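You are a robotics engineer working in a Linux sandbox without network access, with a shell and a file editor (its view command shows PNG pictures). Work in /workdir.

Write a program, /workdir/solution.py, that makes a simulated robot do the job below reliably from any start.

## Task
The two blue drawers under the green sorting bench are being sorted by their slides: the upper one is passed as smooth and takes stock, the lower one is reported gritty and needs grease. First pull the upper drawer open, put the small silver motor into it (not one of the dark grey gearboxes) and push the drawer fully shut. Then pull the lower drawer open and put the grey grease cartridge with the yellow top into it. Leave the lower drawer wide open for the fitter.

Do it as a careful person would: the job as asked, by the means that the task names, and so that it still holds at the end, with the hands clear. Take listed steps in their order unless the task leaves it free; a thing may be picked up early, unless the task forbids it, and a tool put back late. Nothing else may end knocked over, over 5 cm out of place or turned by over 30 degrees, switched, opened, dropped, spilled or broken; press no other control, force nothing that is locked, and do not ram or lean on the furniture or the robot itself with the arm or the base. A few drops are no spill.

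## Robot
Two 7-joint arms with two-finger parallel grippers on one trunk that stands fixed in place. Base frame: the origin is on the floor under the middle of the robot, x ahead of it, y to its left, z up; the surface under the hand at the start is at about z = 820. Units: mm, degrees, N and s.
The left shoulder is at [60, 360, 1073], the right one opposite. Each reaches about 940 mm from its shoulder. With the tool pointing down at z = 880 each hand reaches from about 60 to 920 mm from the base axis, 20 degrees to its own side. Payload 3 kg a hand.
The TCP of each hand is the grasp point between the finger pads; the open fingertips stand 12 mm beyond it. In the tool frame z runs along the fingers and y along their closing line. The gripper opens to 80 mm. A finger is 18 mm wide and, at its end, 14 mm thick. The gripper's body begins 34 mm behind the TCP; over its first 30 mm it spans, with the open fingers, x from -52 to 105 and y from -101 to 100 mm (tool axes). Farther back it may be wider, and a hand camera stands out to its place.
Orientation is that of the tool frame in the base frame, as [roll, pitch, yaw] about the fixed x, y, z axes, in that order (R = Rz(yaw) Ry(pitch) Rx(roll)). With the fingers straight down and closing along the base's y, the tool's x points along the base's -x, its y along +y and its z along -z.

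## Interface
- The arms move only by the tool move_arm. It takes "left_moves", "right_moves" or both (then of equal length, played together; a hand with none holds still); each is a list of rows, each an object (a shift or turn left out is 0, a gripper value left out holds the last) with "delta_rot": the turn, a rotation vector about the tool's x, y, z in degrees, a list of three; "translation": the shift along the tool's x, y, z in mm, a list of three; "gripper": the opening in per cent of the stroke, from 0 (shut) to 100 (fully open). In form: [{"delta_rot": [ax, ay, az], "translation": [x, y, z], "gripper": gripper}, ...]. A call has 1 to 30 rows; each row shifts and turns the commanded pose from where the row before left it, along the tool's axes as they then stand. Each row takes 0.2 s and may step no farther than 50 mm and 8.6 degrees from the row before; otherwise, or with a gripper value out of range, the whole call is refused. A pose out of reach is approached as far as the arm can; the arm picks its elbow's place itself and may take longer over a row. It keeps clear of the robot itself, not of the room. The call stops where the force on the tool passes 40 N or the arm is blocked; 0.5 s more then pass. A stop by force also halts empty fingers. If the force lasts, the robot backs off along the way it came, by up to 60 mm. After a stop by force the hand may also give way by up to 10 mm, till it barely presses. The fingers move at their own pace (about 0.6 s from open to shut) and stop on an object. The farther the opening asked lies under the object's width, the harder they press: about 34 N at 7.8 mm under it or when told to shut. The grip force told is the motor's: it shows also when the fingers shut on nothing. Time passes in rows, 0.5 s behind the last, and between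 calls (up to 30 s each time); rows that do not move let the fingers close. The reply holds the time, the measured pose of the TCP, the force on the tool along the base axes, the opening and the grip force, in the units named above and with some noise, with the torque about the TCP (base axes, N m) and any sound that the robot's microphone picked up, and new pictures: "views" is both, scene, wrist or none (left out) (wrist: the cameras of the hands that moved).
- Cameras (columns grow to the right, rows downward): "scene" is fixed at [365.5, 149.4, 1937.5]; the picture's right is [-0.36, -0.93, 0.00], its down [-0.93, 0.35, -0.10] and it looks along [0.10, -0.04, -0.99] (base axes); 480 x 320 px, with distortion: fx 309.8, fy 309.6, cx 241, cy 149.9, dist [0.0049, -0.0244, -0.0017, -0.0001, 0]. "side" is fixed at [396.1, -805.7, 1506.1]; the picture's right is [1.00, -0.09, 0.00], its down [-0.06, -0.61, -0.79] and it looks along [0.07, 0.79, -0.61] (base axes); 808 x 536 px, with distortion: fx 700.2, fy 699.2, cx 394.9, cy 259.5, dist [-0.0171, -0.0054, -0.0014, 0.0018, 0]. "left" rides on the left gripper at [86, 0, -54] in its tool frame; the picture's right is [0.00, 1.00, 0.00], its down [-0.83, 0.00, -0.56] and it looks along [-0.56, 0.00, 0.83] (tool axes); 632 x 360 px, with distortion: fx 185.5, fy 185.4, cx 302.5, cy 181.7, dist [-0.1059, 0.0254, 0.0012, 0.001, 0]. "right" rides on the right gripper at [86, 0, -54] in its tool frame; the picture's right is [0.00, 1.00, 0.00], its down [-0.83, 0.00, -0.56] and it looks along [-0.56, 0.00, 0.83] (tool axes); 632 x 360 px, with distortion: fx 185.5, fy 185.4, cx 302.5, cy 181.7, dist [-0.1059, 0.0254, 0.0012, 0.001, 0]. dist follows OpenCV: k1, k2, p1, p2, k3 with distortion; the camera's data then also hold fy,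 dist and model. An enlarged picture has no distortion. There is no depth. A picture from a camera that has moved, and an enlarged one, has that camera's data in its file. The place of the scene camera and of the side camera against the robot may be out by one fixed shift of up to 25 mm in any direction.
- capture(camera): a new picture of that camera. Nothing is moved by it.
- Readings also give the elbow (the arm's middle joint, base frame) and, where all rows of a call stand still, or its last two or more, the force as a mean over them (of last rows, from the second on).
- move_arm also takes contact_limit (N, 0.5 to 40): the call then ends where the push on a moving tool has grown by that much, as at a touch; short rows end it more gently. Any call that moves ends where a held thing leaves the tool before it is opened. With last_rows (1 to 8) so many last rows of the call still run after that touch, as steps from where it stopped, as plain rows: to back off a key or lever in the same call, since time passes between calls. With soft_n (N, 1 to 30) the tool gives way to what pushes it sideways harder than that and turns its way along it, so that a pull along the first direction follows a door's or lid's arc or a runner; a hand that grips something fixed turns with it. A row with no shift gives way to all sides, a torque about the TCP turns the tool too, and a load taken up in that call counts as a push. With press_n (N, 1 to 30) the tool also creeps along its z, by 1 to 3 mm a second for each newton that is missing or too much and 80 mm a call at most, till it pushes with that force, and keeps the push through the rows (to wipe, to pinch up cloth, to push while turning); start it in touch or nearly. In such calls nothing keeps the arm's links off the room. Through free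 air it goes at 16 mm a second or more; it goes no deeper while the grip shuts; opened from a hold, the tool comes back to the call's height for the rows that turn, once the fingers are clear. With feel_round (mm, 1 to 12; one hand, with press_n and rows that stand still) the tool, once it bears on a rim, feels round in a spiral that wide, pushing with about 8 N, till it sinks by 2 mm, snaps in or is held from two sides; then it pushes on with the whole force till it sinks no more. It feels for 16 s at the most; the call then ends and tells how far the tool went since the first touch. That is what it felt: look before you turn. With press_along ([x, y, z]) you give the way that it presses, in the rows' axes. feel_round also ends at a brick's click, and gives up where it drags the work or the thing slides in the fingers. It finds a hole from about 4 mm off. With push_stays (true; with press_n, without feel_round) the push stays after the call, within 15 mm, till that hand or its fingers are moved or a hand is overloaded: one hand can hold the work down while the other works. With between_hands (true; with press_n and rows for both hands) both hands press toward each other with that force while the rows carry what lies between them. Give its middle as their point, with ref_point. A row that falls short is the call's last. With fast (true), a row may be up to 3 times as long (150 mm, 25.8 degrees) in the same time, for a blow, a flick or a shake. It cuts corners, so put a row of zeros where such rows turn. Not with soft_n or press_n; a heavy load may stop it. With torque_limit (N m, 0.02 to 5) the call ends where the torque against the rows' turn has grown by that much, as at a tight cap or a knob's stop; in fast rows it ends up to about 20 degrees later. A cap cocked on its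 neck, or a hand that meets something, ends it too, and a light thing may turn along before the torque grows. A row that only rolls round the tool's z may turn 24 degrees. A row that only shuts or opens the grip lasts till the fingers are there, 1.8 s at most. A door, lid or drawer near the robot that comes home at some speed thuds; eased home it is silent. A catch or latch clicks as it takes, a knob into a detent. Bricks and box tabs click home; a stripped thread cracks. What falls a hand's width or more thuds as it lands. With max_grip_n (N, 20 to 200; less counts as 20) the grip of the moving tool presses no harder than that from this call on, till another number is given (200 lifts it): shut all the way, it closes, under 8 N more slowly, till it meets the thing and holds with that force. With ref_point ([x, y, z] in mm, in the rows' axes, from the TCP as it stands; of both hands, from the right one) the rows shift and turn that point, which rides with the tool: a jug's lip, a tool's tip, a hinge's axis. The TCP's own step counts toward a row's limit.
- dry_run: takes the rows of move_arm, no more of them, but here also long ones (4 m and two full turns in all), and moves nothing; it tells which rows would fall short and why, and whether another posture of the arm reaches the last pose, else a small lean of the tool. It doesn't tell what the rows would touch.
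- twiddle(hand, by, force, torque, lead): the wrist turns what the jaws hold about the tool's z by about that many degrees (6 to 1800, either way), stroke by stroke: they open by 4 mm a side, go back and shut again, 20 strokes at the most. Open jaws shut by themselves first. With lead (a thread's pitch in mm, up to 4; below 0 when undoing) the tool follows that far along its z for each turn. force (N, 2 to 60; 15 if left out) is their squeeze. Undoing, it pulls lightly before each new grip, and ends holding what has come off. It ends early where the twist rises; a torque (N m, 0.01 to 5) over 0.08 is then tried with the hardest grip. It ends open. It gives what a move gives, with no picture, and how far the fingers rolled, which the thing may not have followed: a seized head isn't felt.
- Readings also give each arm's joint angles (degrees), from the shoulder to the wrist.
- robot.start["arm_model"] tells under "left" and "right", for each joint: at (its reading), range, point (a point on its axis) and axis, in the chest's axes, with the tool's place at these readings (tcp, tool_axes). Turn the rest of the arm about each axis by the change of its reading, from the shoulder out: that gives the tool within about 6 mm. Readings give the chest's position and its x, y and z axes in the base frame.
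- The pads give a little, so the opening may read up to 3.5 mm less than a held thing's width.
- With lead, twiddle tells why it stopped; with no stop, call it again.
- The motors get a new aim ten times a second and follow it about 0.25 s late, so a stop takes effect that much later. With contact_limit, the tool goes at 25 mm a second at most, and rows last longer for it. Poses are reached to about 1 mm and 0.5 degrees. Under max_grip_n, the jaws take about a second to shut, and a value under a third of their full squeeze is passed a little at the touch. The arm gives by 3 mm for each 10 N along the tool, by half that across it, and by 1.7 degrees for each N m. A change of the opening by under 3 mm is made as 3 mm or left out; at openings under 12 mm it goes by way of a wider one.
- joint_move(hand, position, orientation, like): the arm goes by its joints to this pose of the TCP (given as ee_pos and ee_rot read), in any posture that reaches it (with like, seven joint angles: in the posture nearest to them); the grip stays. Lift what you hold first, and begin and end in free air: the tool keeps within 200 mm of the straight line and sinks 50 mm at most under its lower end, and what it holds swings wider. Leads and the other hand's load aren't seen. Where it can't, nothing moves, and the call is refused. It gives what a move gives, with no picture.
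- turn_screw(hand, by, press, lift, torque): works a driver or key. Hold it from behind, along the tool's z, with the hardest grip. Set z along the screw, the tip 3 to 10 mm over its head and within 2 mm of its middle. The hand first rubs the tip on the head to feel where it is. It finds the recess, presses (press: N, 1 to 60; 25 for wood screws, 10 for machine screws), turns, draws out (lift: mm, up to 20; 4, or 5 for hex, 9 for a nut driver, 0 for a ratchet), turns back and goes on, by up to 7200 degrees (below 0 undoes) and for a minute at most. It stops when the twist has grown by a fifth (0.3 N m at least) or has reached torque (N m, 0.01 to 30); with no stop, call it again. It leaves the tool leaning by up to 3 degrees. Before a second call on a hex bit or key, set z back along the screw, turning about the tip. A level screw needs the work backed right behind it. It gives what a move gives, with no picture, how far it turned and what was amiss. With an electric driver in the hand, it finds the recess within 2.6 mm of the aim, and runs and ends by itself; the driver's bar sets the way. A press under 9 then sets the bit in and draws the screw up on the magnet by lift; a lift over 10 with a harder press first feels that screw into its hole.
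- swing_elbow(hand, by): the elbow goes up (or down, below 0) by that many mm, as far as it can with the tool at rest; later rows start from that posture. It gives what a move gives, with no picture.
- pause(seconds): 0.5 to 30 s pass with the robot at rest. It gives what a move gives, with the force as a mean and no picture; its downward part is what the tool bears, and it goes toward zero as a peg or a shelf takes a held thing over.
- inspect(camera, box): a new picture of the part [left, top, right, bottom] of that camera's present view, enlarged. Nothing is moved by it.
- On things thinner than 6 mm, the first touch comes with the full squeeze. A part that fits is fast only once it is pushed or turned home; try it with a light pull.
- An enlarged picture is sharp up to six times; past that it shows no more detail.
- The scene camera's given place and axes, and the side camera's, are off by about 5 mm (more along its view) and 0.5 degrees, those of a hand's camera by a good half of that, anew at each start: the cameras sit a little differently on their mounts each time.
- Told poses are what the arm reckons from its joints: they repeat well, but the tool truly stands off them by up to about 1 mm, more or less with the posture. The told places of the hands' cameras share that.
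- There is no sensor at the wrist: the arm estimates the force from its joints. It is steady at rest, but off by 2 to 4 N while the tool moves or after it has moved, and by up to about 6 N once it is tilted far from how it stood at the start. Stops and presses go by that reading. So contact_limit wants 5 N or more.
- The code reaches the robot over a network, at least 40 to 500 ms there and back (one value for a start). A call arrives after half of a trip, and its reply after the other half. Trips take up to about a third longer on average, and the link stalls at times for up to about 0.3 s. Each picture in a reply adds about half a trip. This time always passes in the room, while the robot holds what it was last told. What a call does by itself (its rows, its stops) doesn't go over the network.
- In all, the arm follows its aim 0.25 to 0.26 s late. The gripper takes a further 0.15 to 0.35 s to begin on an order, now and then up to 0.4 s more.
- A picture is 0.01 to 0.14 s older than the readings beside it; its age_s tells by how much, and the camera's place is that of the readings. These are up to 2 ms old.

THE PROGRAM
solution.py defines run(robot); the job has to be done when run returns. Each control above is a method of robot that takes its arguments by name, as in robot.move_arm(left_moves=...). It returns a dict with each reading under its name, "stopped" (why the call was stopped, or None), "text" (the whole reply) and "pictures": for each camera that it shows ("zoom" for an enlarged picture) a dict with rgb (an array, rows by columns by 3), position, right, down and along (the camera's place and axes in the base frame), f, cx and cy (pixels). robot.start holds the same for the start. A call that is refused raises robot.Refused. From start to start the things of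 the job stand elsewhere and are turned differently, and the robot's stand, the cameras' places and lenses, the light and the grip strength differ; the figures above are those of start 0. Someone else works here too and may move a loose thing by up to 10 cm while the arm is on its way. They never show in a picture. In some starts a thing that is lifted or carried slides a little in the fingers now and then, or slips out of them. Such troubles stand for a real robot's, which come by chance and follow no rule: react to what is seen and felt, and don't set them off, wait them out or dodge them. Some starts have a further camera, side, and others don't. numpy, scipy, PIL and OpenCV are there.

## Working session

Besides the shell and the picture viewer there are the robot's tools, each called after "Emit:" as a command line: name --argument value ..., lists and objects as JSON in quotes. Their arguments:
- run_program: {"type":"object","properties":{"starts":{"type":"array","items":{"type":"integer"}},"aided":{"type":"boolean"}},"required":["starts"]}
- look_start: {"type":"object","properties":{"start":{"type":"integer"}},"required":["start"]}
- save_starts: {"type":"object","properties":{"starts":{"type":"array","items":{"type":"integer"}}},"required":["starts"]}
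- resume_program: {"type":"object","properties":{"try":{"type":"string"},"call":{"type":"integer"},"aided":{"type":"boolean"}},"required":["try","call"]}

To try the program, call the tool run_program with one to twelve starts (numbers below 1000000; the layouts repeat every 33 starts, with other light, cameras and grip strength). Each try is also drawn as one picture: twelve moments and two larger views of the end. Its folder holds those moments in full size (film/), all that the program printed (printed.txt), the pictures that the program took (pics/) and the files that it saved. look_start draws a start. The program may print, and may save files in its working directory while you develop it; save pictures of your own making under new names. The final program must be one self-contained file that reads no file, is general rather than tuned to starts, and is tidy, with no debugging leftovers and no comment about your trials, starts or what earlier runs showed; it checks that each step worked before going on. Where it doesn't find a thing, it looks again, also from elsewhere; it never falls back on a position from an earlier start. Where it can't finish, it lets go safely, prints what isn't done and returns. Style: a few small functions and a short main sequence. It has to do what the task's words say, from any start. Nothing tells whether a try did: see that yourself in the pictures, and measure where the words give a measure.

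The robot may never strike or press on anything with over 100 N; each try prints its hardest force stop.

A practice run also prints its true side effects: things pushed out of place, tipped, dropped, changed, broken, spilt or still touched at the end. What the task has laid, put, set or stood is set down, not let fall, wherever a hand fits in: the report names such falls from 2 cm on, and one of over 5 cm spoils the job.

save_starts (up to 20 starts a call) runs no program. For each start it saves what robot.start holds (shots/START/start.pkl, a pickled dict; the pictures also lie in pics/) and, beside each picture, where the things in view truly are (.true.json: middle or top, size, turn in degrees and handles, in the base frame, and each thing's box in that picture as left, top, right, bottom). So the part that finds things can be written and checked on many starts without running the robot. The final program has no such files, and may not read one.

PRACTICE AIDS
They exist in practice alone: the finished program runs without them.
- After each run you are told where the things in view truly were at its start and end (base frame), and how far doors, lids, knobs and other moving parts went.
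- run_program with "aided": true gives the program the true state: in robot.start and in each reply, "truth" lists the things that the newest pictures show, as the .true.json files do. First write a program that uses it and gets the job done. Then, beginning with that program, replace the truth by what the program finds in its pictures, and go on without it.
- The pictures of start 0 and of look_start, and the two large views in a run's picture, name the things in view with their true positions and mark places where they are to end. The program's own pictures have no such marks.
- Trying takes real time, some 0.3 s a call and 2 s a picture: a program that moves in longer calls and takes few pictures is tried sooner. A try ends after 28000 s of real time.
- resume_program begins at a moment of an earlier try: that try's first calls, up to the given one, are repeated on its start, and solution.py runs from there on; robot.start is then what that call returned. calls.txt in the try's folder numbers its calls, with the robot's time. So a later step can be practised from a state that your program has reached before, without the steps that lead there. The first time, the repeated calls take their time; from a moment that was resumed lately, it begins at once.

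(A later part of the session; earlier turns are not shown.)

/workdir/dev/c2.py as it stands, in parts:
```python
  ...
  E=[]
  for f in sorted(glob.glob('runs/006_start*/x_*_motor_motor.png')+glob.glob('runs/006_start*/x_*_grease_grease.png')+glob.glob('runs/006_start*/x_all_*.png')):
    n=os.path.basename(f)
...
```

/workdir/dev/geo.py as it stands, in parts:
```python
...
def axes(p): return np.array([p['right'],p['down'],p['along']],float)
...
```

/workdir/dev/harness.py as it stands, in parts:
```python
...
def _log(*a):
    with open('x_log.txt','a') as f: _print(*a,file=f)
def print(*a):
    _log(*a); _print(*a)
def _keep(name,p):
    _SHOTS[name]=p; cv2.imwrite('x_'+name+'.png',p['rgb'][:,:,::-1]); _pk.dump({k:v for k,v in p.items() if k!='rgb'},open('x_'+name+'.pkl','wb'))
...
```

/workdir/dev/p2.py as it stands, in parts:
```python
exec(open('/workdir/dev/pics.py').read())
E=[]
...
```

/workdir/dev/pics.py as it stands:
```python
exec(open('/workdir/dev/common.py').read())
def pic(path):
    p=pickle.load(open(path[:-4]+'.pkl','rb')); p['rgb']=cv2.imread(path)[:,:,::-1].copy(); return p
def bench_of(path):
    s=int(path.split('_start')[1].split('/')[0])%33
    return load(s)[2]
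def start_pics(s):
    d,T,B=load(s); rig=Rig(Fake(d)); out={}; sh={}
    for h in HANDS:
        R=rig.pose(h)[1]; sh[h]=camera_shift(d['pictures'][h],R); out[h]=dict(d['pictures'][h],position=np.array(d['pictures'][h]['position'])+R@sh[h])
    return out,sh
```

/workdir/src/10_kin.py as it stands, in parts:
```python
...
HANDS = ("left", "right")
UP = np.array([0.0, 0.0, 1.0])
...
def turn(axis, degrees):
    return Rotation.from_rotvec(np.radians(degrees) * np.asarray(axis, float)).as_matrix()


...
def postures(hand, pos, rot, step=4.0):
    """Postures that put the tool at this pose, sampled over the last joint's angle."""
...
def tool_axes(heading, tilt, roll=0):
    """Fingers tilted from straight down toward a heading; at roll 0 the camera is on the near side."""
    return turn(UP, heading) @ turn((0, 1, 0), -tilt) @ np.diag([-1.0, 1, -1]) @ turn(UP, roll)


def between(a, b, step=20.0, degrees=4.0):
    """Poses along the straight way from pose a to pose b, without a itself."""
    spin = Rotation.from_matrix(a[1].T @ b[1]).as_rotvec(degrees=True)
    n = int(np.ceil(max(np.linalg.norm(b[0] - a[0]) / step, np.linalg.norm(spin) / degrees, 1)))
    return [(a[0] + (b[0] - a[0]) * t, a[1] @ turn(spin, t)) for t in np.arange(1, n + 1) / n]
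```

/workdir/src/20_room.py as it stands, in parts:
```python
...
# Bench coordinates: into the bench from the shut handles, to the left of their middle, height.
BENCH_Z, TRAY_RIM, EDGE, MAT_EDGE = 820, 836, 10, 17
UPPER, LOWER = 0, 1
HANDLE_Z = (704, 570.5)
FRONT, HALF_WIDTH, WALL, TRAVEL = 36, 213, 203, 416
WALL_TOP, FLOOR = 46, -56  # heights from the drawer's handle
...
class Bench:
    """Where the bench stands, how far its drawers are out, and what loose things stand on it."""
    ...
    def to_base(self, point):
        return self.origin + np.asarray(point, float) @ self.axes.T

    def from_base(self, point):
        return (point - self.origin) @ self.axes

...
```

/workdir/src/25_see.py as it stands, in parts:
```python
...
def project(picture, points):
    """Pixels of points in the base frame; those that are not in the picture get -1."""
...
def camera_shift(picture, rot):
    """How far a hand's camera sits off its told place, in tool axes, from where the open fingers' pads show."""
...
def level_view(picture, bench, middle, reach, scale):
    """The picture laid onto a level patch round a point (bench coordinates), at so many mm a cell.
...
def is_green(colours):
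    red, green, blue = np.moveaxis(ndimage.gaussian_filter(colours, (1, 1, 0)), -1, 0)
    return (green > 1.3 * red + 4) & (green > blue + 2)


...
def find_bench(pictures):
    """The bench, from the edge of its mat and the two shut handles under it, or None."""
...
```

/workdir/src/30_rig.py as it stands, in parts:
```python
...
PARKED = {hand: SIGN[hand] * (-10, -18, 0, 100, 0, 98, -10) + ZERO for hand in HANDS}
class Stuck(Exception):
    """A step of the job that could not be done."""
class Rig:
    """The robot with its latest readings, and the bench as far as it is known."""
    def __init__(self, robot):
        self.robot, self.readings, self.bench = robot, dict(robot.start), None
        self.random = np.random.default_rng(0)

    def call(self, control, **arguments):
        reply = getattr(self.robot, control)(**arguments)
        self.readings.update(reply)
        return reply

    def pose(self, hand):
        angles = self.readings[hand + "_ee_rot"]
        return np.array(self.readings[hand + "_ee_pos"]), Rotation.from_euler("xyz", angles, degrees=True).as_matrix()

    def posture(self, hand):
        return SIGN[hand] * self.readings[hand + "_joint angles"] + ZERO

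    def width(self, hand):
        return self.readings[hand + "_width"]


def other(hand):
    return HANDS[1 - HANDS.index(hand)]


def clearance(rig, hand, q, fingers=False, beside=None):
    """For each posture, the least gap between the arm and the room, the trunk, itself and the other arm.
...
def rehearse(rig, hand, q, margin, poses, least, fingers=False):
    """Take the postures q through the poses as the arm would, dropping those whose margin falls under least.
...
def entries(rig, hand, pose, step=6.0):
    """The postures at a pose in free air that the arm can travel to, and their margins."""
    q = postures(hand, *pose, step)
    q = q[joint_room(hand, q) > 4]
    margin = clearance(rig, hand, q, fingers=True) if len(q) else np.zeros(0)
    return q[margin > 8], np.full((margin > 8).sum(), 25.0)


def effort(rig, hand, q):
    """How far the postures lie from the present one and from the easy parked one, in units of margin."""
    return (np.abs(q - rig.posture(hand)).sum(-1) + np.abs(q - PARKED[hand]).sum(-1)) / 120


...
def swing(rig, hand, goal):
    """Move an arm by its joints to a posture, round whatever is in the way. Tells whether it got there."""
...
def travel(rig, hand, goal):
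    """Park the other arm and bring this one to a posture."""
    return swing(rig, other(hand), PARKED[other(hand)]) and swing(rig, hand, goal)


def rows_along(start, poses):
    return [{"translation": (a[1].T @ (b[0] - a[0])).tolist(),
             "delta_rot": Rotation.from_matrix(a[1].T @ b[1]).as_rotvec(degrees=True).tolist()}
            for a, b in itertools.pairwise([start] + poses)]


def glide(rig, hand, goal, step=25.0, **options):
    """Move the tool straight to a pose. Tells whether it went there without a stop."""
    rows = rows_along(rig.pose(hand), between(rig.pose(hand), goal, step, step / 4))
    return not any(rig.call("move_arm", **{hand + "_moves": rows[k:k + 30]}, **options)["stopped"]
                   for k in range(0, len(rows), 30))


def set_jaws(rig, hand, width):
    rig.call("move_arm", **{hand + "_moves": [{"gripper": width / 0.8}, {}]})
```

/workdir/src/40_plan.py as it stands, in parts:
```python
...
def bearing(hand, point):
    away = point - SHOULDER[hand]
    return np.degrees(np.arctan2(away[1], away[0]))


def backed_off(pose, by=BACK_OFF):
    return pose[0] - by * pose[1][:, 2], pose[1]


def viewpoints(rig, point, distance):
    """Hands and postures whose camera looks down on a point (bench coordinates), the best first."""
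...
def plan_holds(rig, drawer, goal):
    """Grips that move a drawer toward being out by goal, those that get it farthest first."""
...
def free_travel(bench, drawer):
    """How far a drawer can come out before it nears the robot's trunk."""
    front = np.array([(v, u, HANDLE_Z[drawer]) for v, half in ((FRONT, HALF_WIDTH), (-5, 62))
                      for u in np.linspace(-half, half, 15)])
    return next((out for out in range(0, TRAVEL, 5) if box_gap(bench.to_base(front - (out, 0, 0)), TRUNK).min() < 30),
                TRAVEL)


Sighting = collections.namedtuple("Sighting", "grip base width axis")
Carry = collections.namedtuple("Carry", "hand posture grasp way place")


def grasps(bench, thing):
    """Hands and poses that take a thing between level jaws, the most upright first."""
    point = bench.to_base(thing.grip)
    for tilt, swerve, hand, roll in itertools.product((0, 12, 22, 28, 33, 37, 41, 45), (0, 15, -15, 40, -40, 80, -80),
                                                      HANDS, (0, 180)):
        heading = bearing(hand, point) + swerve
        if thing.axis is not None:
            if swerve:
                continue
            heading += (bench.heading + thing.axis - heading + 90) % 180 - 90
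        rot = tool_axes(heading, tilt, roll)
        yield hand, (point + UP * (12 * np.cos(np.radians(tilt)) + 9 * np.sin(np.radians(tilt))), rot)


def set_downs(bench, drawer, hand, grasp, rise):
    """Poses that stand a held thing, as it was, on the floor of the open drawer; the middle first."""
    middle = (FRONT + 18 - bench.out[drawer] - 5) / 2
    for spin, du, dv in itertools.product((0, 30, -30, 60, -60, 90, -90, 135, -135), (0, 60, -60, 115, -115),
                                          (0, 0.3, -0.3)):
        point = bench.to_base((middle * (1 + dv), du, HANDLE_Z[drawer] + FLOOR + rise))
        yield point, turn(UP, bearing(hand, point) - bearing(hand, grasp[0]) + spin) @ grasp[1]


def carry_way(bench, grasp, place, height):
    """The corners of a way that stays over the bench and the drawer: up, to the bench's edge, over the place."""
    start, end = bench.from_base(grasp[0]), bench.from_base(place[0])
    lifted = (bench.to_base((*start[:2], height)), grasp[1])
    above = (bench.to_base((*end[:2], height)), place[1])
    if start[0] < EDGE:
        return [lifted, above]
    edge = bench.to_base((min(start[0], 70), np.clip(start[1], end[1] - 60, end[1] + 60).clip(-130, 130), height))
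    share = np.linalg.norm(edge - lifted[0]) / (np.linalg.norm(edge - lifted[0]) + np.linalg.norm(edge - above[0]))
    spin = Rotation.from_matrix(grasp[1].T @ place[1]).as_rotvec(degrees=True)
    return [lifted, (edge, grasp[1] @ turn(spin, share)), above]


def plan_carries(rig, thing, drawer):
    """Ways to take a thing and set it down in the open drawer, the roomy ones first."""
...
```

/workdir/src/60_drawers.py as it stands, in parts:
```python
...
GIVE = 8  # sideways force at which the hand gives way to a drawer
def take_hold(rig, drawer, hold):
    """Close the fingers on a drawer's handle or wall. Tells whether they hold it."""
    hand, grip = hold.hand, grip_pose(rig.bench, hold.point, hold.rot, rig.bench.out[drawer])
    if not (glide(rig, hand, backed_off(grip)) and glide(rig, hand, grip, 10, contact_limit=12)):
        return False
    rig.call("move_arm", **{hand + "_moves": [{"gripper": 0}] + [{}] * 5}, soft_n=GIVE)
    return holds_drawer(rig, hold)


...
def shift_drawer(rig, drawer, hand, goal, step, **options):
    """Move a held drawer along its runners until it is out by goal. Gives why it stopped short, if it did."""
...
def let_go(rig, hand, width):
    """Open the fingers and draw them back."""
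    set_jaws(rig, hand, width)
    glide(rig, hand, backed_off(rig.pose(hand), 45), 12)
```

```bash
cd /workdir; cat > src/27_things.py <<'E'

# ---------------------------------------------------------------- finding the motor and the cartridge

# Where the fingertips go (bench coordinates), the height of the underside, and the heading if it lies, else None.
Sighting = collections.namedtuple("Sighting", "grip base axis")
Kind = collections.namedtuple("Kind", "name find width height")


def yellow_spot(picture, bench, middle, reach, floor, radius):
    """The middle of the plainest round yellow spot of about this radius in a level patch, or None."""
    colours, seen, places = level_view(picture, bench, middle, reach + 2 * radius + 8, 1.0)
    red, green, blue = np.moveaxis(colours, -1, 0)
    yellow = np.maximum(np.minimum(red, 1.25 * green) - blue, 0) / (red + green + blue + 40) * (red > 0.95 * green)
    yellow = ndimage.gaussian_filter(yellow * seen, 1.5)
    far = round(1.3 * radius + 7)
    apart = np.hypot(*np.mgrid[-far:far + 1, -far:far + 1])
    marks = cv2.erode(yellow, np.uint8(apart < radius - 3)) - cv2.dilate(yellow, np.uint8(np.abs(apart - far) < 0.6))
    marks *= bench.shows(places, floor, picture) & (np.abs(places - middle).max(-1) <= reach)
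    if marks.max() < 0.05:
        return None
    near = np.linalg.norm(places - places.reshape(-1, 3)[marks.argmax()], axis=-1) < far
    return places[near & (yellow > yellow[near].max() / 2)].mean(0)


def sighting(picture, bench, place, floor, axis, width, tips):
    """A thing that is to be gripped with the fingertips so high over the floor, or over the tray where that is."""
    colours, seen, places = level_view(picture, bench, (*place[:2], floor), width / 2 + 32, 1.0)
    away = places[..., :2] - place[:2]
    away = np.linalg.norm(away, axis=-1) if axis is None else np.abs(away @ turn(UP, axis)[:2, 1])
    round_it = seen & (away > width / 2 + 8) & (places[..., 0] > MAT_EDGE + 5) & (places[..., 1] < MAT_END - 5)
    if floor == BENCH_Z and (round_it & ~is_green(colours)).sum() > 0.1 * round_it.sum():
        return Sighting(np.array([*place[:2], max(floor + tips, TRAY_RIM + 1.5)]), floor + 2, axis)
    return Sighting(np.array([*place[:2], floor + tips]), floor, axis)


def find_motor(picture, bench, middle, reach):
    """The motor, by its brass pinion and the silver body round or beside it."""
    floor = middle[2]
    pinion = yellow_spot(picture, bench, (*middle[:2], floor + 35), reach, floor, 4)
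    if pinion is None:
        return None
    colours, _, places = level_view(picture, bench, pinion - 8 * UP, 40, 0.5)
    shine, away = colours.min(-1), (places - pinion)[..., :2]
    silver = np.clip(shine / (np.median(shine) + 15) - 1.1, 0, 0.2) * 5
    if silver[np.abs(np.linalg.norm(away, axis=-1) - 8) < 2.5].mean() > 0.6:
        return sighting(picture, bench, pinion, floor, None, MOTOR.width, 8)
    pinion = pinion + (pinion - bench.from_base(picture["position"])) * 21 / (picture["position"][2] - pinion[2])
    colours, _, places = level_view(picture, bench, pinion, 40, 0.5)
    shade = np.log(ndimage.gaussian_filter(colours, (1, 1, 0)) + 25)
    odd = np.minimum(np.abs(shade - ndimage.median_filter(shade[::8, ::8], (1, 1, 1)).reshape(-1, 3).mean(0)).max(-1), 0.3)
    bodies = [(np.abs((places - pinion) @ turn(UP, axis) - (19.5, 0, 0)).max(-1) < 12) for axis in range(0, 360, 3)]
    axis = 3 * np.argmax([odd[body].mean() for body in bodies])
    return sighting(picture, bench, pinion + 19.5 * turn(UP, axis)[:, 0], floor, axis, MOTOR.width, 3)


def oblong_marks(picture, bench, middle, reach, axis):
    """For each place in a level patch, how much it looks like the middle of a grey oblong lying along a heading."""
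    scale, turned = 1.0 if reach < 100 else 2.0, Bench(bench.to_base(middle), bench.heading + axis)
    colours, seen, places = level_view(picture, turned, (0, 0, middle[2]), reach + 55, scale)
    shade, sizes = np.log(colours + 25), np.round(np.array([CARTRIDGE.height, CARTRIDGE.width]) / scale).astype(int)
    edges = []
    for k, order in enumerate(((1, 0, 0), (0, 1, 0))):
        slope = ndimage.gaussian_filter(shade, (1.3, 1.3, 0), order=order)
        edge = np.abs(ndimage.uniform_filter1d(slope, round(0.8 * sizes[1 - k]), 1 - k)).max(-1)
        edges += [np.roll(np.tanh(edge / 0.04), side * (sizes[k] // 2), k) for side in (-1, 1)]
    grey = ndimage.uniform_filter(1.0 * (seen & ~is_green(colours)), 0.8 * sizes)
    return np.prod(edges, 0) ** 0.25 * grey ** 2, bench.from_base(turned.to_base(places))


def find_cartridge(picture, bench, middle, reach):
    """The cartridge: by its yellow top where it stands, by its outline where it lies."""
    floor = middle[2]
    top = yellow_spot(picture, bench, (*middle[:2], floor + CARTRIDGE.height - 3), reach, floor, 14)
    if top is not None:
        return sighting(picture, bench, top, floor, None, CARTRIDGE.width, CARTRIDGE.height - 38)
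    best, middle = (0.6, None, None), np.array([*middle[:2], floor + CARTRIDGE.width / 2])
    for axis in range(0, 180, 4):
        marks, places = oblong_marks(picture, bench, middle, reach, axis)
        marks *= bench.shows(places, floor, picture) & (np.linalg.norm(places - middle, axis=-1) <= reach)
        if marks.max() > best[0]:
            best = marks.max(), places.reshape(-1, 3)[marks.argmax()], axis
    return None if best[1] is None else sighting(picture, bench, best[1], floor, best[2], CARTRIDGE.width, 5)


MOTOR = Kind("motor", find_motor, 24.3, 37)
CARTRIDGE = Kind("grease cartridge", find_cartridge, 35.5, 90)
E
python - <<'E'
s=open('/workdir/src/20_room.py').read()
s=s.replace("BENCH_Z, TRAY_RIM, EDGE, MAT_EDGE = 820, 836, 10, 17","BENCH_Z, TRAY_RIM, EDGE, MAT_EDGE, MAT_END = 820, 836, 10, 17, 245")
s+='''
    def shows(self, places, floor, picture):
        """Which places lie over the bench top or over a drawer's floor at that height, in the camera's sight."""
        v, u = places[..., 0], places[..., 1]
        if floor == BENCH_Z:
            return (v > EDGE) & (v < 600) & (u > -400) & (u < 360)
        drawer = UPPER if floor > HANDLE_Z[LOWER] else LOWER
        eye = self.from_base(picture["position"])
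        under_edge = v + (eye[0] - v) * (BENCH_Z - 15 - places[..., 2]) / (eye[2] - places[..., 2]) < EDGE
        return (v > FRONT + 18 - self.out[drawer]) & (np.abs(u) < WALL - 3) & under_edge
'''
open('/workdir/src/20_room.py','w').write(s)

s=open('/workdir/src/30_rig.py').read()
s=s.replace('''        self.random = np.random.default_rng(0)
''','''        self.random = np.random.default_rng(0)
        self.shifts = {hand: camera_shift(robot.start["pictures"][hand], self.pose(hand)[1]) for hand in HANDS}
''')
s=s.replace('''    def width(self, hand):
        return self.readings[hand + "_width"]
''','''    def width(self, hand):
        return self.readings[hand + "_width"]

    def corrected(self, hand, picture):
        """A picture from a hand's camera, with that camera's true place."""
        return dict(picture, position=picture["position"] + self.pose(hand)[1] @ self.shifts[hand])
''')
old=s[s.index("def glide"):s.index("def set_jaws")]
new='''def glide(rig, hand, *corners, step=25.0, **options):
    """Move the tool in straight lines through some poses. Tells whether it went there without a stop."""
    start = rig.pose(hand)
    poses = [pose for a, b in itertools.pairwise([start, *corners]) for pose in between(a, b, step, step / 4) + [b]]
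    rows = rows_along(start, poses[:-1])
    return not any(rig.call("move_arm", **{hand + "_moves": rows[k:k + 30]}, **options)["stopped"]
                   for k in range(0, len(rows), 30))


'''
s=s.replace(old,new)
open('/workdir/src/30_rig.py','w').write(s)

s=open('/workdir/src/40_plan.py').read()
s=s[:s.index("Sighting = collections")]+'''Carry = collections.namedtuple("Carry", "hand posture grasp way place")


def grasps(bench, thing):
    """Hands and poses that take a thing between level jaws, the most upright first."""
    point = bench.to_base(thing.grip)
    for tilt, hand in itertools.product((0, 12, 22, 28, 33, 37, 41, 45), HANDS):
        if thing.axis is None:
            headings = [bearing(hand, point) + swerve for swerve in (0, 15, -15, 40, -40)]
            headings += [bench.heading + square for square in (0, 90, -90, 180)]
        else:
            headings = [bench.heading + thing.axis, bench.heading + thing.axis + 180]
        over_tips = 12 * np.cos(np.radians(tilt)) + 9 * np.sin(np.radians(tilt))
        for roll, heading in itertools.product((180, 0), headings):
            yield hand, (point + over_tips * UP, tool_axes(heading, tilt, roll))


def set_downs(bench, drawer, hand, grasp, rise):
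    """Poses that stand a held thing, as it was, on the floor of the open drawer; the middle first."""
    middle = (FRONT + 18 - bench.out[drawer] - 5) / 2
    for spin, du, dv in itertools.product((0, 30, -30, 60, -60, 90, -90, 135, -135), (0, 60, -60, 115, -115),
                                          (0, 0.3, -0.3)):
        point = bench.to_base((middle * (1 + dv), du, HANDLE_Z[drawer] + FLOOR + rise))
        yield point, turn(UP, bearing(hand, point) - bearing(hand, grasp[0]) + spin) @ grasp[1]


def carry_way(bench, grasp, place, height):
    """The corners of a way that stays over the bench and the drawer: up, to the bench's edge, over the place."""
    start, end = bench.from_base(grasp[0]), bench.from_base(place[0])
    lifted = (bench.to_base((*start[:2], height)), grasp[1])
    above = (bench.to_base((*end[:2], height)), place[1])
    if start[2] < BENCH_Z or abs(start[1]) < 100:
        return [lifted, above]
    edge = bench.to_base((np.clip(start[0], 45, 80), np.clip(start[1], -100, 100), height))
    share = np.linalg.norm(edge - lifted[0]) / (np.linalg.norm(edge - lifted[0]) + np.linalg.norm(edge - above[0]))
    spin = Rotation.from_matrix(grasp[1].T @ place[1]).as_rotvec(degrees=True)
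    return [lifted, (edge, grasp[1] @ turn(spin, share)), above]


def plan_carries(rig, thing, drawer):
    """Ways to take a thing and set it down in the open drawer, the roomy ones first."""
    bench = rig.bench
    low = thing.base + 25 if thing.base < BENCH_Z else max(TRAY_RIM + 10, thing.grip[2] + 10 if thing.axis else 0)
    for least, (hand, grasp) in itertools.product((10, 3), grasps(bench, thing)):
        first, margin = entries(rig, hand, backed_off(grasp), 3)
        taken, q, margin = rehearse(rig, hand, first, margin, between(backed_off(grasp), grasp, 8), least)
        if not len(taken):
            continue
        rise = grasp[0][2] - thing.base
        places = (place for place in set_downs(bench, drawer, hand, grasp, rise)
                  if (clearance(rig, hand, postures(hand, *place, 12)) > least + 5).any())
        for higher, place in itertools.product((0, 40, 95), itertools.islice(places, 8)):
            way = carry_way(bench, grasp, place, low + higher + rise)
            left, now, spare = rehearse(rig, hand, q, margin, between(grasp, way[0], 8), least)
            over = [pose for a, b in itertools.pairwise(way) for pose in between(a, b, 15)]
            carried, now, spare = rehearse(rig, hand, now, spare, over, least, fingers=True)
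            down = between(way[-1], place) + between(place, backed_off(place))
            done, _, spare = rehearse(rig, hand, now, spare, down, least)
            if len(done):
                options = first[taken[left][carried][done]]
                yield Carry(hand, options[(spare - effort(rig, hand, options)).argmax()], grasp, way, place)
                break
'''
open('/workdir/src/40_plan.py','w').write(s)
E
cat > src/50_look.py <<'E'

# ---------------------------------------------------------------- looking

def snapshot(rig, hand):
    return rig.corrected(hand, rig.call("capture", camera=hand)["pictures"][hand])


def close_up(rig, hand, point, radius):
    """An enlarged picture of what lies within a radius of a point (bench coordinates)."""
    picture, target = snapshot(rig, hand), rig.bench.to_base(point)
    size = np.array(picture["rgb"].shape[1::-1])
    half = radius * picture["f"] / ((target - picture["position"]) @ picture["along"])
    half = size * np.clip(half / size[1], 1 / 12, 1 / 2)
    middle = np.clip(project(picture, target), half, size - half)
    box = np.r_[middle - half, middle + half].round().astype(int).tolist()
    return rig.corrected(hand, rig.call("inspect", camera=hand, box=box)["pictures"]["zoom"])


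def look_down(rig, point, distance, radius):
    """An enlarged picture from over a point (bench coordinates), or None if no hand gets there."""
    hand = next((hand for hand, q in viewpoints(rig, point, distance)[:8] if travel(rig, hand, q)), None)
    return hand and close_up(rig, hand, point, radius)


def look_for(rig, kind, spot, distance, reach):
    """Look for a thing round a spot on the bench or on a drawer's floor."""
    picture = look_down(rig, spot + 25 * UP, distance, max(0.8 * reach, 70))
    return picture and kind.find(picture, rig.bench, spot, reach)


def search(rig, kind, near):
    """Look the bench and the open drawer over for a thing, beginning near a point, and then look closely."""
    bench = rig.bench
    spots = [(v, u, BENCH_Z) for v in (150, 400) for u in (-240, -40, 160)]
    spots += [(v, 0, z + FLOOR) for z, out in zip(HANDLE_Z, bench.out) if out > 100 for v in (-out / 2, -50)]
    bench.loose.pop(kind, None)
    for spot in sorted(np.array(spots, float), key=lambda spot: np.linalg.norm(spot - near)):
        thing = look_for(rig, kind, spot, 380, 230)
        thing = thing and look_for(rig, kind, np.array([*thing.grip[:2], spot[2]]), 330, 50)
        if thing:
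            half = np.array([1, 1, 0]) * (10 + (kind.width if thing.axis is None else kind.height) / 2)
            foot = np.array([*thing.grip[:2], thing.base])
            bench.loose[kind] = foot - half, foot + half + UP * (kind.height if thing.axis is None else kind.width)
            return thing
    return None
E
cat > src/70_stow.py <<'E'

# ---------------------------------------------------------------- putting things away

def raised(pose, by):
    return pose[0] + by * UP, pose[1]


def still_there(rig, hand, kind, thing):
    """Whether a standing thing is where it was seen, now that the hand is close to it."""
    if thing.axis is not None:
        return True
    top = np.array([*thing.grip[:2], thing.base + kind.height - 3])
    floor = BENCH_Z if thing.base >= BENCH_Z else thing.base
    spot = yellow_spot(close_up(rig, hand, top, 35), rig.bench, top, 15, floor, 4 if kind is MOTOR else 14)
    return spot is not None and np.linalg.norm(spot - top) < 7


def holds(rig, hand, kind):
    return kind.width - 5 < rig.width(hand) < kind.width + 7


def pick_up(rig, kind, carry):
    """Close the fingers on a thing. If they don't get it, they let go and draw back."""
    hand = carry.hand
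    if glide(rig, hand, backed_off(carry.grasp, 20), step=10, contact_limit=8):
        glide(rig, hand, carry.grasp, step=3, contact_limit=8)
    if np.linalg.norm(rig.pose(hand)[0] - carry.grasp[0]) < 5:
        set_jaws(rig, hand, 0)
        if holds(rig, hand, kind):
            return True
    let_go(rig, hand, kind.width + 30)
    return False


def set_down(rig, kind, carry):
    """Carry a held thing to its place and lower it till it rests. Tells whether it stayed in hand so long."""
    hand, arrived = carry.hand, False
    glide(rig, hand, *carry.way, raised(carry.place, 20), step=20)
    if holds(rig, hand, kind):
        depth = rig.pose(hand)[0][2] - carry.place[0][2] + 15
        glide(rig, hand, raised(rig.pose(hand), -depth), step=2.5, contact_limit=6)
        arrived = holds(rig, hand, kind) and np.linalg.norm(rig.pose(hand)[0] - carry.place[0]) < 30
    if rig.width(hand) > 5:
        let_go(rig, hand, kind.width + 25)
    glide(rig, hand, raised(rig.pose(hand), 40))
    return arrived


def stow(rig, kind, drawer):
    """Put a thing into an open drawer. If it gets away or falls, find it again and set it down anew."""
    bench, near, rests = rig.bench, np.array([150, 0, BENCH_Z]), False
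    for _ in range(12):
        thing = search(rig, kind, near)
        if thing is None:
            raise Stuck(f"the {kind.name} is nowhere to be seen")
        inside, near, box = thing.base < BENCH_Z, thing.grip, bench.loose.pop(kind)
        carries = [] if inside and rests else list(itertools.islice(plan_carries(rig, thing, drawer), 4))
        bench.loose[kind] = box
        carry = next((carry for carry in carries if travel(rig, carry.hand, carry.posture)), None)
        if carry is None and inside:
            return
        if carry is None:
            raise Stuck(f"the {kind.name} is out of reach")
        set_jaws(rig, carry.hand, kind.width + 30)
        glide(rig, carry.hand, backed_off(carry.grasp))
        if still_there(rig, carry.hand, kind, thing) and pick_up(rig, kind, carry):
            rests = set_down(rig, kind, carry)
            near = bench.from_base(rig.pose(carry.hand)[0]) - 150 * UP
    raise Stuck(f"the {kind.name} keeps getting away")
E
sed -i 's/glide(rig, hand, grip, 10, contact_limit=12)/glide(rig, hand, grip, step=10, contact_limit=12)/; s/glide(rig, hand, backed_off(rig.pose(hand), 45), 12)/glide(rig, hand, backed_off(rig.pose(hand), 45), step=12)/' src/60_drawers.py
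cat >> src/60_drawers.py <<'E'


def push_home(rig, drawer, hand):
    """Ease a held drawer onto its stop. It is home when a firm push moves it no farther."""
    bench = rig.bench
    for _ in range(4):
        before = bench.out[drawer]
        push = -np.dot(rig.readings[hand + "_ft_force"], bench.axes[:, 0])
        stopped = shift_drawer(rig, drawer, hand, before - 14, 0.7, contact_limit=float(np.clip(26 - push, 10, 26)))
        if stopped and before - bench.out[drawer] < 2:
            if abs(bench.out[drawer]) < 10:
                bench.out[drawer] = 0.0
            return


def slide(rig, drawer, goal, tolerance):
    """Pull or push a drawer, in as many grips as it takes, till it is out by goal."""
    bench = rig.bench
    for _ in range(8):
        if abs(bench.out[drawer] - goal) <= tolerance:
            return
        hold = next((hold for hold in plan_holds(rig, drawer, goal)[:10] if travel(rig, hold.hand, hold.posture)), None)
        if hold is None:
            break
        set_jaws(rig, hold.hand, 40)
        if take_hold(rig, drawer, hold):
            shift_drawer(rig, drawer, hold.hand, hold.until or 3, 12, soft_n=GIVE)
            if hold.until == 0:
                push_home(rig, drawer, hold.hand)
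        let_go(rig, hold.hand, 40)
    raise Stuck(f"the drawer stays out by {bench.out[drawer]:.0f} mm")
E
cat >> dev/harness.py <<'E'

_N=[0]; _TRUTH={}
_call2=Rig.call
def _tracked(self,control,**a):
    r=_call2(self,control,**a)
    if 'truth' in r and r.get('pictures'):
        for t in r['truth']:
            for k in ('motor','grease','upper','second drawer'):
                if k in t['name'] and 'floor' not in t['name']: _TRUTH[k]=dict(t,time=r['time'])
    return r
Rig.call=_tracked
def _spy(kind):
    def find(picture,bench,middle,reach):
        t=_time.time(); thing=kind.find(picture,bench,middle,reach); _N[0]+=1; k='motor' if 'motor' in kind.name else 'grease'
        name=f'{_N[0]:03d}_{k}_{reach}'; T=_TRUTH.get(k)
        _keep(name,dict(picture,truth=T,bench=(bench.origin,bench.heading,list(bench.out)),middle=middle,reach=reach))
        _log('FIND',name,np.round(middle).tolist(),'->',thing and (thing.grip.round(1).tolist(),float(thing.base),thing.axis and int(thing.axis)),'true',T and (bench.from_base(np.array(T['centre'])).round(1).tolist(),T['tilt'],round(T['yaw']-bench.heading),T['time']),f'{_time.time()-t:.1f}s')
        return thing
    return kind._replace(find=find)
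MOTOR,CARTRIDGE=_spy(MOTOR),_spy(CARTRIDGE)
def _trace(name):
    f=globals()[name]
    def g(*a,**k):
        r=f(*a,**k); _log('>>',name,r if not isinstance(r,tuple) else ''); return r
    globals()[name]=g
for _n in ('still_there','pick_up','set_down','take_hold','shift_drawer'): _trace(_n)
E
cat > dev/x4.py <<'E'
def run(robot):
    rig=Rig(robot); b=rig.bench=find_bench([rig.corrected(h,robot.start['pictures'][h]) for h in HANDS])
    rnd=np.random.default_rng(int(b.origin.sum()*1000))
    global set_down
    proper=set_down; left=[0]
    def toss(rig,kind,carry):
        if left[0]<=0: return proper(rig,kind,carry)
        left[0]-=1; h=carry.hand; way=[carry.grasp]+carry.way+[raised(carry.place,30)]
        P=[p for a,c in itertools.pairwise(way[1:]) for p in between(a,c,20)]
        on=[k for k,p in enumerate(P) if b.from_base(p[0])[0]>110]
        k=on[rnd.integers(len(on))] if on and rnd.random()<0.8 else rnd.integers(len(P)*2//3,len(P))
        p=carry.way[0] if on and rnd.random()<0.3 else P[k]
        if not glide(rig,h,*([c for c in carry.way[:1]]+[c for c in carry.way[1:] if b.from_base(c[0])[0]>b.from_base(p[0])[0]-1 and b.from_base(p[0])[0]<70]),p): 
            glide(rig,h,raised(rig.pose(h),40)); return False
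        q=raised(p,25); ax=turn(UP,rnd.random()*360)[:,0]
        tilted=(q[0],turn(ax,28)@q[1])
        if rehearse(rig,h,rig.posture(h)[None],np.array([20.]),between(p,tilted),3)[0].size: glide(rig,h,tilted)
        set_jaws(rig,h,75); _log('TOSS',kind.name,b.from_base(rig.pose(h)[0]).round()); glide(rig,h,raised(rig.pose(h),40)); return False
    set_down=toss
    try:
        search(rig,CARTRIDGE,np.array([150,100,BENCH_Z]))
        slide(rig,UPPER,min(340,free_travel(b,UPPER)),45); left[0]=5
        try: stow(rig,MOTOR,UPPER)
        except Stuck as e: print('STUCK',e)
        b.loose.pop(MOTOR,None)
        slide(rig,UPPER,0,0)
        slide(rig,LOWER,min(410,free_travel(b,LOWER)),25); left[0]=5
        stow(rig,CARTRIDGE,LOWER)
    except Stuck as e: print('STUCK',e)
    for h in HANDS: swing(rig,h,PARKED[h])
E
cat > dev/t1.py <<'E'
exec(open('/workdir/dev/pics.py').read())
for f in sorted(glob.glob('runs/006_start*/x_*_motor_motor.png')+glob.glob('runs/006_start*/x_*_grease_grease.png')+glob.glob('runs/006_start*/x_over1_*[re].png')):
    n=os.path.basename(f)
    if not n.startswith(('x_over1','x_in','x_over0_m')): continue
    p=pic(f); B=bench_of(f); k='motor' if 'motor' in n else 'grease'; t=p['truth'][k]; c=B.from_base(np.array(t['centre']))
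    floor=820 if c[2]>800 else 648 if c[2]>640 else 514; B.out=[340,405]; t0=time.time()
    th=(MOTOR if k=='motor' else CARTRIDGE).find(p,B,np.array([c[0]+10,c[1]-10,floor]),50 if n.count('_')==3 else 230)
    print(f[9:-4].ljust(36),'tilt',t['tilt'],'yaw',round(t['yaw']-B.heading),th and ((th.grip-c)[:2],th.grip[2],th.base,th.axis),'%.1fs'%(time.time()-t0))
E
python dev/t1.py 2>&1 | sed 's/np.float64//g; s/array//g'
```

```text
start14/x_in_motor_motor             tilt 0 yaw -119 (([0.5, 3.1]), (656.0), (648.0), None) 0.0s
start14/x_over0_motor_motor          tilt 0 yaw -100 (([-1.9,  1. ]), (837.5), (822.0), None) 0.0s
start14/x_over1_grease               tilt 0 yaw -224 (([-0.2, -1.9]), (872.0), (820.0), None) 0.1s
start14/x_over1_grease_grease        tilt 0 yaw -224 (([ 0.8, -2.6]), (872.0), (820.0), None) 0.0s
start14/x_over1_grease_grease        tilt 0 yaw -224 (([ 0.8, -2.6]), (872.0), (820.0), None) 0.0s
start17/x_in_grease_grease           tilt 0 yaw -76 (([ 1.5, -2.8]), (566.0), (514.0), None) 0.0s
start17/x_in_motor_motor             tilt 0 yaw 76 (([-3., -1.]), (656.0), (648.0), None) 0.0s
start17/x_over0_motor_motor          tilt 0 yaw 13 (([-3.3, -0.6]), (837.5), (822.0), None) 0.0s
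start18/x_in_motor_motor             tilt 0 yaw -216 (([1.6, 4.2]), (656.0), (648.0), None) 0.0s
start18/x_over0_motor_motor          tilt 0 yaw -194 (([ 1.6, -3.9]), (837.5), (822.0), None) 0.0s
start18/x_over1_grease               tilt 90 yaw -183 (([1.4, 1.3]), (825.0), (820.0), 88) 1.0s
start18/x_over1_grease_grease        tilt 90 yaw -183 (([ 2.2, -2.7]), (825.0), (820.0), 88) 0.5s
start18/x_over1_grease_grease        tilt 90 yaw -183 (([ 2.2, -2.7]), (825.0), (820.0), 88) 0.5s
start18/x_over1_motor                tilt 0 yaw -202 (([ 4. , -1.7]), (828.0), (820.0), None) 0.0s
start18/x_over1_motor_motor          tilt 0 yaw -202 (([ 3.1, -2.6]), (828.0), (820.0), None) 0.0s
start18/x_over1_motor_motor          tilt 0 yaw -202 (([ 3.1, -2.6]), (828.0), (820.0), None) 0.0s
start2/x_in_grease_grease            tilt 0 yaw 9 (([ 1.9, -4.8]), (566.0), (514.0), None) 0.0s
start2/x_over0_motor_motor           tilt 0 yaw 166 (([-0.4, -0.4]), (837.5), (822.0), None) 0.0s
start2/x_over1_motor                 tilt 90 yaw 78 (([ 7.3, -4.6]), (651.0), (648.0), np.int64(348)) 0.2s
start2/x_over1_motor_motor           tilt 90 yaw 78 (([ 7.1, -2.7]), (651.0), (648.0), np.int64(351)) 0.2s
start2/x_over1_motor_motor           tilt 90 yaw 78 (([ 7.1, -2.7]), (651.0), (648.0), np.int64(351)) 0.2s
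start22/x_in_motor_motor             tilt 0 yaw 83 (([ 0.9, -3. ]), (656.0), (648.0), None) 0.0s
start22/x_over0_motor_motor          tilt 0 yaw 103 (([ 1.5, -1.5]), (837.5), (822.0), None) 0.0s
start22/x_over1_grease               tilt 90 yaw -225 (([140.7, 104.2]), (519.0), (514.0), 72) 1.0s
start22/x_over1_grease_grease        tilt 90 yaw -225 (([-7.6,  5.7]), (519.0), (514.0), 36) 0.5s
start22/x_over1_grease_grease        tilt 90 yaw -225 (([-7.6,  5.7]), (519.0), (514.0), 36) 0.5s
start28/x_in_grease_grease           tilt 0 yaw 52 (([ 4.1, -2.2]), (566.0), (514.0), None) 0.0s
start28/x_over0_motor_motor          tilt 0 yaw -1 (([-4.6, -3.4]), (837.5), (822.0), None) 0.0s
start28/x_over1_motor                tilt 90 yaw 11 (([-1.4, -8.1]), (651.0), (648.0), np.int64(279)) 0.2s
start28/x_over1_motor_motor          tilt 90 yaw 11 (([ 2.1, -8.1]), (651.0), (648.0), np.int64(291)) 0.2s
start28/x_over1_motor_motor          tilt 90 yaw 11 (([ 2.1, -8.1]), (651.0), (648.0), np.int64(291)) 0.2s
start5/x_in_grease_grease            tilt 0 yaw -125 (([0.8, 0.2]), (566.0), (514.0), None) 0.0s
start5/x_in_motor_motor              tilt 0 yaw -217 (([ 1.3, -1.5]), (656.0), (648.0), None) 0.0s
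start5/x_over0_motor_motor           tilt 0 yaw -194 (([ 1.6, -0.9]), (837.5), (822.0), None) 0.0s
start9/x_in_motor_motor              tilt 0 yaw -32 (([0.5, 1.7]), (656.0), (648.0), None) 0.0s
start9/x_over0_motor_motor           tilt 0 yaw 6 (([-2.7, -2.6]), (837.5), (822.0), None) 0.0s
start9/x_over1_grease                tilt 0 yaw 54 (([ 1.2, -0.6]), (566.0), (514.0), None) 0.1s
start9/x_over1_grease_grease         tilt 0 yaw 54 (([ 1.6, -1. ]), (566.0), (514.0), None) 0.0s
start9/x_over1_grease_grease         tilt 0 yaw 54 (([ 1.6, -1. ]), (566.0), (514.0), None) 0.0s
```

```bash
cd /workdir; cat src/*.py dev/harness.py dev/x4.py > solution.py; python -c "import solution"
```

```text
(no output)
```

Emit:
run_program --starts '[22,8,15,27]' --aided true

```text
start 22: the program crashed; ended at 4 s after 3 calls; force stops 0; side effects: none; picture: runs/007_start22/film.png
truly, at the start (base frame, mm): sorting bench upper drawer middle [786.0, 334.0, 680.0], slid to 0.0 (shut 0.0, open 416.0); pinion motor middle [938.0, 179.0, 841.0], turned 148.0 degrees; sorting bench second drawer middle [786.0, 334.0, 547.0], slid to 0.0 (shut 0.0, open 416.0); grease cartridge middle [590.0, 259.0, 865.0], turned 157.0 degrees; parts tray middle [822.0, 186.0, 828.0], turned -45.0 degrees
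truly, at the end (base frame, mm): sorting bench upper drawer middle [786.0, 334.0, 680.0], slid to 0.0 (shut 0.0, open 416.0); pinion motor middle [938.0, 179.0, 841.0], turned 148.0 degrees; sorting bench second drawer middle [786.0, 334.0, 547.0], slid to 0.0 (shut 0.0, open 416.0); grease cartridge middle [590.0, 259.0, 865.0], turned 157.0 degrees; parts tray middle [822.0, 186.0, 828.0], turned -45.0 degrees; brass pulley middle [473.0, 601.0, 831.0], turned 58.0 degrees; brass pulley middle [504.0, 632.0, 831.0], turned -90.0 degrees
truly, parts that move: sorting bench upper drawer slides from 0 (shut) to 416 (open) mm: 0 at the start, 0 to 0 on the way, 0 at the end; sorting bench second drawer slides from 0 (shut) to 416 (open) mm: 0 at the start, 0 to 0 on the way, 0 at the end
Traceback (most recent call last):
  File "solution.py", line 979, in run
    search(rig,CARTRIDGE,np.array([150,100,BENCH_Z]))
    ~~~~~~^^^^^^^^^^^^^^^^^^^^^^^^^^^^^^^^^^^^^^^^^^^
  File "solution.py", line 760, in search
    thing = look_for(rig, kind, spot, 380, 230)
  File "solution.py", line 749, in look_for
    picture = look_down(rig, spot + 25 * UP, distance, max(0.8 * reach, 70))
  File "solution.py", line 744, in look_down
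    return hand and close_up(rig, hand, point, radius)
                    ~~~~~~~~^^^^^^^^^^^^^^^^^^^^^^^^^^
  File "solution.py", line 732, in close_up
    picture, target = snapshot(rig, hand), rig.bench.to_base(point)
                      ~~~~~~~~^^^^^^^^^^^
  File "solution.py", line 727, in snapshot
    return rig.corrected(hand, rig.call("capture", camera=hand)["pictures"][hand])
                               ~~~~~~~~^^^^^^^^^^^^^^^^^^^^^^^^
  File "solution.py", line 941, in _tracked
    if k in t['name'] and 'floor' not in t['name']: _TRUTH[k]=dict(t,time=r['time'])
                                                                          ~^^^^^^^^
KeyError: 'time'

start 8: the program crashed; ended at 4 s after 3 calls; force stops 0; side effects: none; picture: runs/007_start8/film.png
truly, at the start (base frame, mm): sorting bench upper drawer middle [786.0, 192.0, 680.0], slid to 0.0 (shut 0.0, open 416.0); pinion motor middle [784.0, 129.0, 841.0], turned -169.0 degrees; sorting bench second drawer middle [786.0, 192.0, 547.0], slid to 0.0 (shut 0.0, open 416.0); grease cartridge middle [576.0, 194.0, 865.0], turned -86.0 degrees; parts tray middle [858.0, 145.0, 828.0], turned -45.0 degrees; brass pulley middle [473.0, 460.0, 831.0], turned 58.0 degrees; parts bin middle [460.0, 502.0, 855.0], turned -45.0 degrees; brass pulley middle [413.0, 457.0, 831.0], turned 52.0 degrees; brass pulley middle [445.0, 485.0, 831.0], turned -39.0 degrees; brass pulley middle [476.0, 519.0, 831.0], turned -172.0 degrees; brass pulley middle [508.0, 549.0, 831.0], turned 153.0 degrees; brass pulley middle [414.0, 515.0, 831.0], turned -66.0 degrees; brass pulley middle [446.0, 545.0, 831.0], turned 134.0 degrees
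truly, at the end (base frame, mm): sorting bench upper drawer middle [786.0, 192.0, 680.0], slid to 0.0 (shut 0.0, open 416.0); pinion motor middle [784.0, 129.0, 841.0], turned -169.0 degrees; sorting bench second drawer middle [786.0, 192.0, 547.0], slid to 0.0 (shut 0.0, open 416.0); grease cartridge middle [576.0, 194.0, 865.0], turned -86.0 degrees; parts tray middle [858.0, 145.0, 828.0], turned -45.0 degrees; brass pulley middle [473.0, 460.0, 831.0], turned 58.0 degrees; brass pulley middle [504.0, 490.0, 831.0], turned -90.0 degrees; brass pulley middle [535.0, 519.0, 831.0], turned 97.0 degrees; parts bin middle [460.0, 502.0, 855.0], turned -45.0 degrees; brass pulley middle [445.0, 485.0, 831.0], turned -39.0 degrees; brass pulley middle [476.0, 519.0, 831.0], turned -172.0 degrees; brass pulley middle [413.0, 457.0, 831.0], turned 52.0 degrees; brass pulley middle [508.0, 549.0, 831.0], turned 153.0 degrees
truly, parts that move: sorting bench upper drawer slides from 0 (shut) to 416 (open) mm: 0 at the start, 0 to 0 on the way, 0 at the end; sorting bench second drawer slides from 0 (shut) to 416 (open) mm: 0 at the start, 0 to 0 on the way, 0 at the end
Traceback (most recent call last):
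  File "solution.py", line 979, in run
    search(rig,CARTRIDGE,np.array([150,100,BENCH_Z]))
    ~~~~~~^^^^^^^^^^^^^^^^^^^^^^^^^^^^^^^^^^^^^^^^^^^
  File "solution.py", line 760, in search
    thing = look_for(rig, kind, spot, 380, 230)
  File "solution.py", line 749, in look_for
    picture = look_down(rig, spot + 25 * UP, distance, max(0.8 * reach, 70))
  File "solution.py", line 744, in look_down
    return hand and close_up(rig, hand, point, radius)
                    ~~~~~~~~^^^^^^^^^^^^^^^^^^^^^^^^^^
  File "solution.py", line 732, in close_up
    picture, target = snapshot(rig, hand), rig.bench.to_base(point)
                      ~~~~~~~~^^^^^^^^^^^
  File "solution.py", line 727, in snapshot
    return rig.corrected(hand, rig.call("capture", camera=hand)["pictures"][hand])
                               ~~~~~~~~^^^^^^^^^^^^^^^^^^^^^^^^
  File "solution.py", line 941, in _tracked
    if k in t['name'] and 'floor' not in t['name']: _TRUTH[k]=dict(t,time=r['time'])
                                                                          ~^^^^^^^^
KeyError: 'time'

start 15: the program crashed; ended at 5 s after 3 calls; force stops 0; side effects: none; picture: runs/007_start15/film.png
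truly, at the start (base frame, mm): sorting bench upper drawer middle [716.0, 192.0, 680.0], slid to 0.0 (shut 0.0, open 416.0); pinion motor middle [835.0, 130.0, 841.0], turned 165.0 degrees; sorting bench second drawer middle [716.0, 192.0, 547.0], slid to 0.0 (shut 0.0, open 416.0); grease cartridge middle [687.0, 218.0, 865.0], turned 172.0 degrees; brass pulley middle [368.0, 427.0, 831.0], turned 138.0 degrees; brass pulley middle [402.0, 460.0, 831.0], turned 58.0 degrees; parts tray middle [855.0, 148.0, 828.0], turned -45.0 degrees; brass pulley middle [433.0, 490.0, 831.0], turned -90.0 degrees; brass pulley middle [464.0, 520.0, 831.0], turned 97.0 degrees; parts bin middle [389.0, 502.0, 855.0], turned -45.0 degrees; brass pulley middle [342.0, 457.0, 831.0], turned 52.0 degrees; brass pulley middle [374.0, 485.0, 831.0], turned -39.0 degrees; brass pulley middle [405.0, 519.0, 831.0], turned -172.0 degrees; brass pulley middle [437.0, 549.0, 831.0], turned 153.0 degrees; brass pulley middle [343.0, 515.0, 831.0], turned -66.0 degrees; brass pulley middle [376.0, 545.0, 831.0], turned 134.0 degrees
truly, at the end (base frame, mm): sorting bench upper drawer middle [716.0, 192.0, 680.0], slid to 0.0 (shut 0.0, open 416.0); pinion motor middle [835.0, 130.0, 841.0], turned 165.0 degrees; sorting bench second drawer middle [716.0, 192.0, 547.0], slid to 0.0 (shut 0.0, open 416.0); grease cartridge middle [687.0, 218.0, 865.0], turned 172.0 degrees; parts tray middle [855.0, 148.0, 828.0], turned -45.0 degrees; brass pulley middle [368.0, 427.0, 831.0], turned 138.0 degrees
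truly, parts that move: sorting bench upper drawer slides from 0 (shut) to 416 (open) mm: 0 at the start, 0 to 0 on the way, 0 at the end; sorting bench second drawer slides from 0 (shut) to 416 (open) mm: 0 at the start, 0 to 0 on the way, 0 at the end
Traceback (most recent call last):
  File "solution.py", line 979, in run
    search(rig,CARTRIDGE,np.array([150,100,BENCH_Z]))
    ~~~~~~^^^^^^^^^^^^^^^^^^^^^^^^^^^^^^^^^^^^^^^^^^^
  File "solution.py", line 760, in search
    thing = look_for(rig, kind, spot, 380, 230)
  File "solution.py", line 749, in look_for
    picture = look_down(rig, spot + 25 * UP, distance, max(0.8 * reach, 70))
  File "solution.py", line 744, in look_down
    return hand and close_up(rig, hand, point, radius)
                    ~~~~~~~~^^^^^^^^^^^^^^^^^^^^^^^^^^
  File "solution.py", line 732, in close_up
    picture, target = snapshot(rig, hand), rig.bench.to_base(point)
                      ~~~~~~~~^^^^^^^^^^^
  File "solution.py", line 727, in snapshot
    return rig.corrected(hand, rig.call("capture", camera=hand)["pictures"][hand])
                               ~~~~~~~~^^^^^^^^^^^^^^^^^^^^^^^^
  File "solution.py", line 941, in _tracked
    if k in t['name'] and 'floor' not in t['name']: _TRUTH[k]=dict(t,time=r['time'])
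                                                                          ~^^^^^^^^
KeyError: 'time'

start 27: the program crashed; ended at 6 s after 4 calls; force stops 0; side effects: none; picture: runs/007_start27/film.png
truly, at the start (base frame, mm): sorting bench upper drawer middle [751.0, 227.0, 680.0], slid to 0.0 (shut 0.0, open 416.0); pinion motor middle [712.0, 143.0, 841.0], turned -91.0 degrees; sorting bench second drawer middle [751.0, 227.0, 547.0], slid to 0.0 (shut 0.0, open 416.0); grease cartridge middle [565.0, 305.0, 865.0], turned -38.0 degrees; brass pulley middle [377.0, 493.0, 831.0], turned 52.0 degrees; brass pulley middle [409.0, 520.0, 831.0], turned -39.0 degrees; parts bin middle [424.0, 537.0, 855.0], turned -45.0 degrees; brass pulley middle [349.0, 518.0, 831.0], turned -112.0 degrees; parts tray middle [795.0, 88.0, 828.0], turned -45.0 degrees; brass pulley middle [441.0, 554.0, 831.0], turned -172.0 degrees; brass pulley middle [378.0, 550.0, 831.0], turned -66.0 degrees; brass pulley middle [473.0, 584.0, 831.0], turned 153.0 degrees; brass pulley middle [411.0, 580.0, 831.0], turned 134.0 degrees
truly, at the end (base frame, mm): sorting bench upper drawer middle [751.0, 227.0, 680.0], slid to 0.0 (shut 0.0, open 416.0); pinion motor middle [712.0, 143.0, 841.0], turned -91.0 degrees; sorting bench second drawer middle [751.0, 227.0, 547.0], slid to 0.0 (shut 0.0, open 416.0); grease cartridge middle [565.0, 305.0, 865.0], turned -38.0 degrees; parts tray middle [795.0, 88.0, 828.0], turned -45.0 degrees; brass pulley middle [437.0, 495.0, 831.0], turned 58.0 degrees; brass pulley middle [468.0, 526.0, 831.0], turned -90.0 degrees
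truly, parts that move: sorting bench upper drawer slides from 0 (shut) to 416 (open) mm: 0 at the start, 0 to 0 on the way, 0 at the end; sorting bench second drawer slides from 0 (shut) to 416 (open) mm: 0 at the start, 0 to 0 on the way, 0 at the end
Traceback (most recent call last):
  File "solution.py", line 979, in run
    search(rig,CARTRIDGE,np.array([150,100,BENCH_Z]))
    ~~~~~~^^^^^^^^^^^^^^^^^^^^^^^^^^^^^^^^^^^^^^^^^^^
  File "solution.py", line 760, in search
    thing = look_for(rig, kind, spot, 380, 230)
  File "solution.py", line 749, in look_for
    picture = look_down(rig, spot + 25 * UP, distance, max(0.8 * reach, 70))
  File "solution.py", line 744, in look_down
    return hand and close_up(rig, hand, point, radius)
                    ~~~~~~~~^^^^^^^^^^^^^^^^^^^^^^^^^^
  File "solution.py", line 732, in close_up
    picture, target = snapshot(rig, hand), rig.bench.to_base(point)
                      ~~~~~~~~^^^^^^^^^^^
  File "solution.py", line 727, in snapshot
    return rig.corrected(hand, rig.call("capture", camera=hand)["pictures"][hand])
                               ~~~~~~~~^^^^^^^^^^^^^^^^^^^^^^^^
  File "solution.py", line 941, in _tracked
    if k in t['name'] and 'floor' not in t['name']: _TRUTH[k]=dict(t,time=r['time'])
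                                                                          ~^^^^^^^^
KeyError: 'time'
```

```bash
cd /workdir; for s in 22 8 15 27; do echo "== $s"; grep -E '^(FIND|TOSS|STUCK|>> (still_there|pick_up) False|>> set_down)|REFUS|left the' runs/007_start$s/x_log.txt | sed 's/q\[[^]]*\]//' | cut -c1-150; done
```

```text
== 22
== 8
== 15
== 27
```

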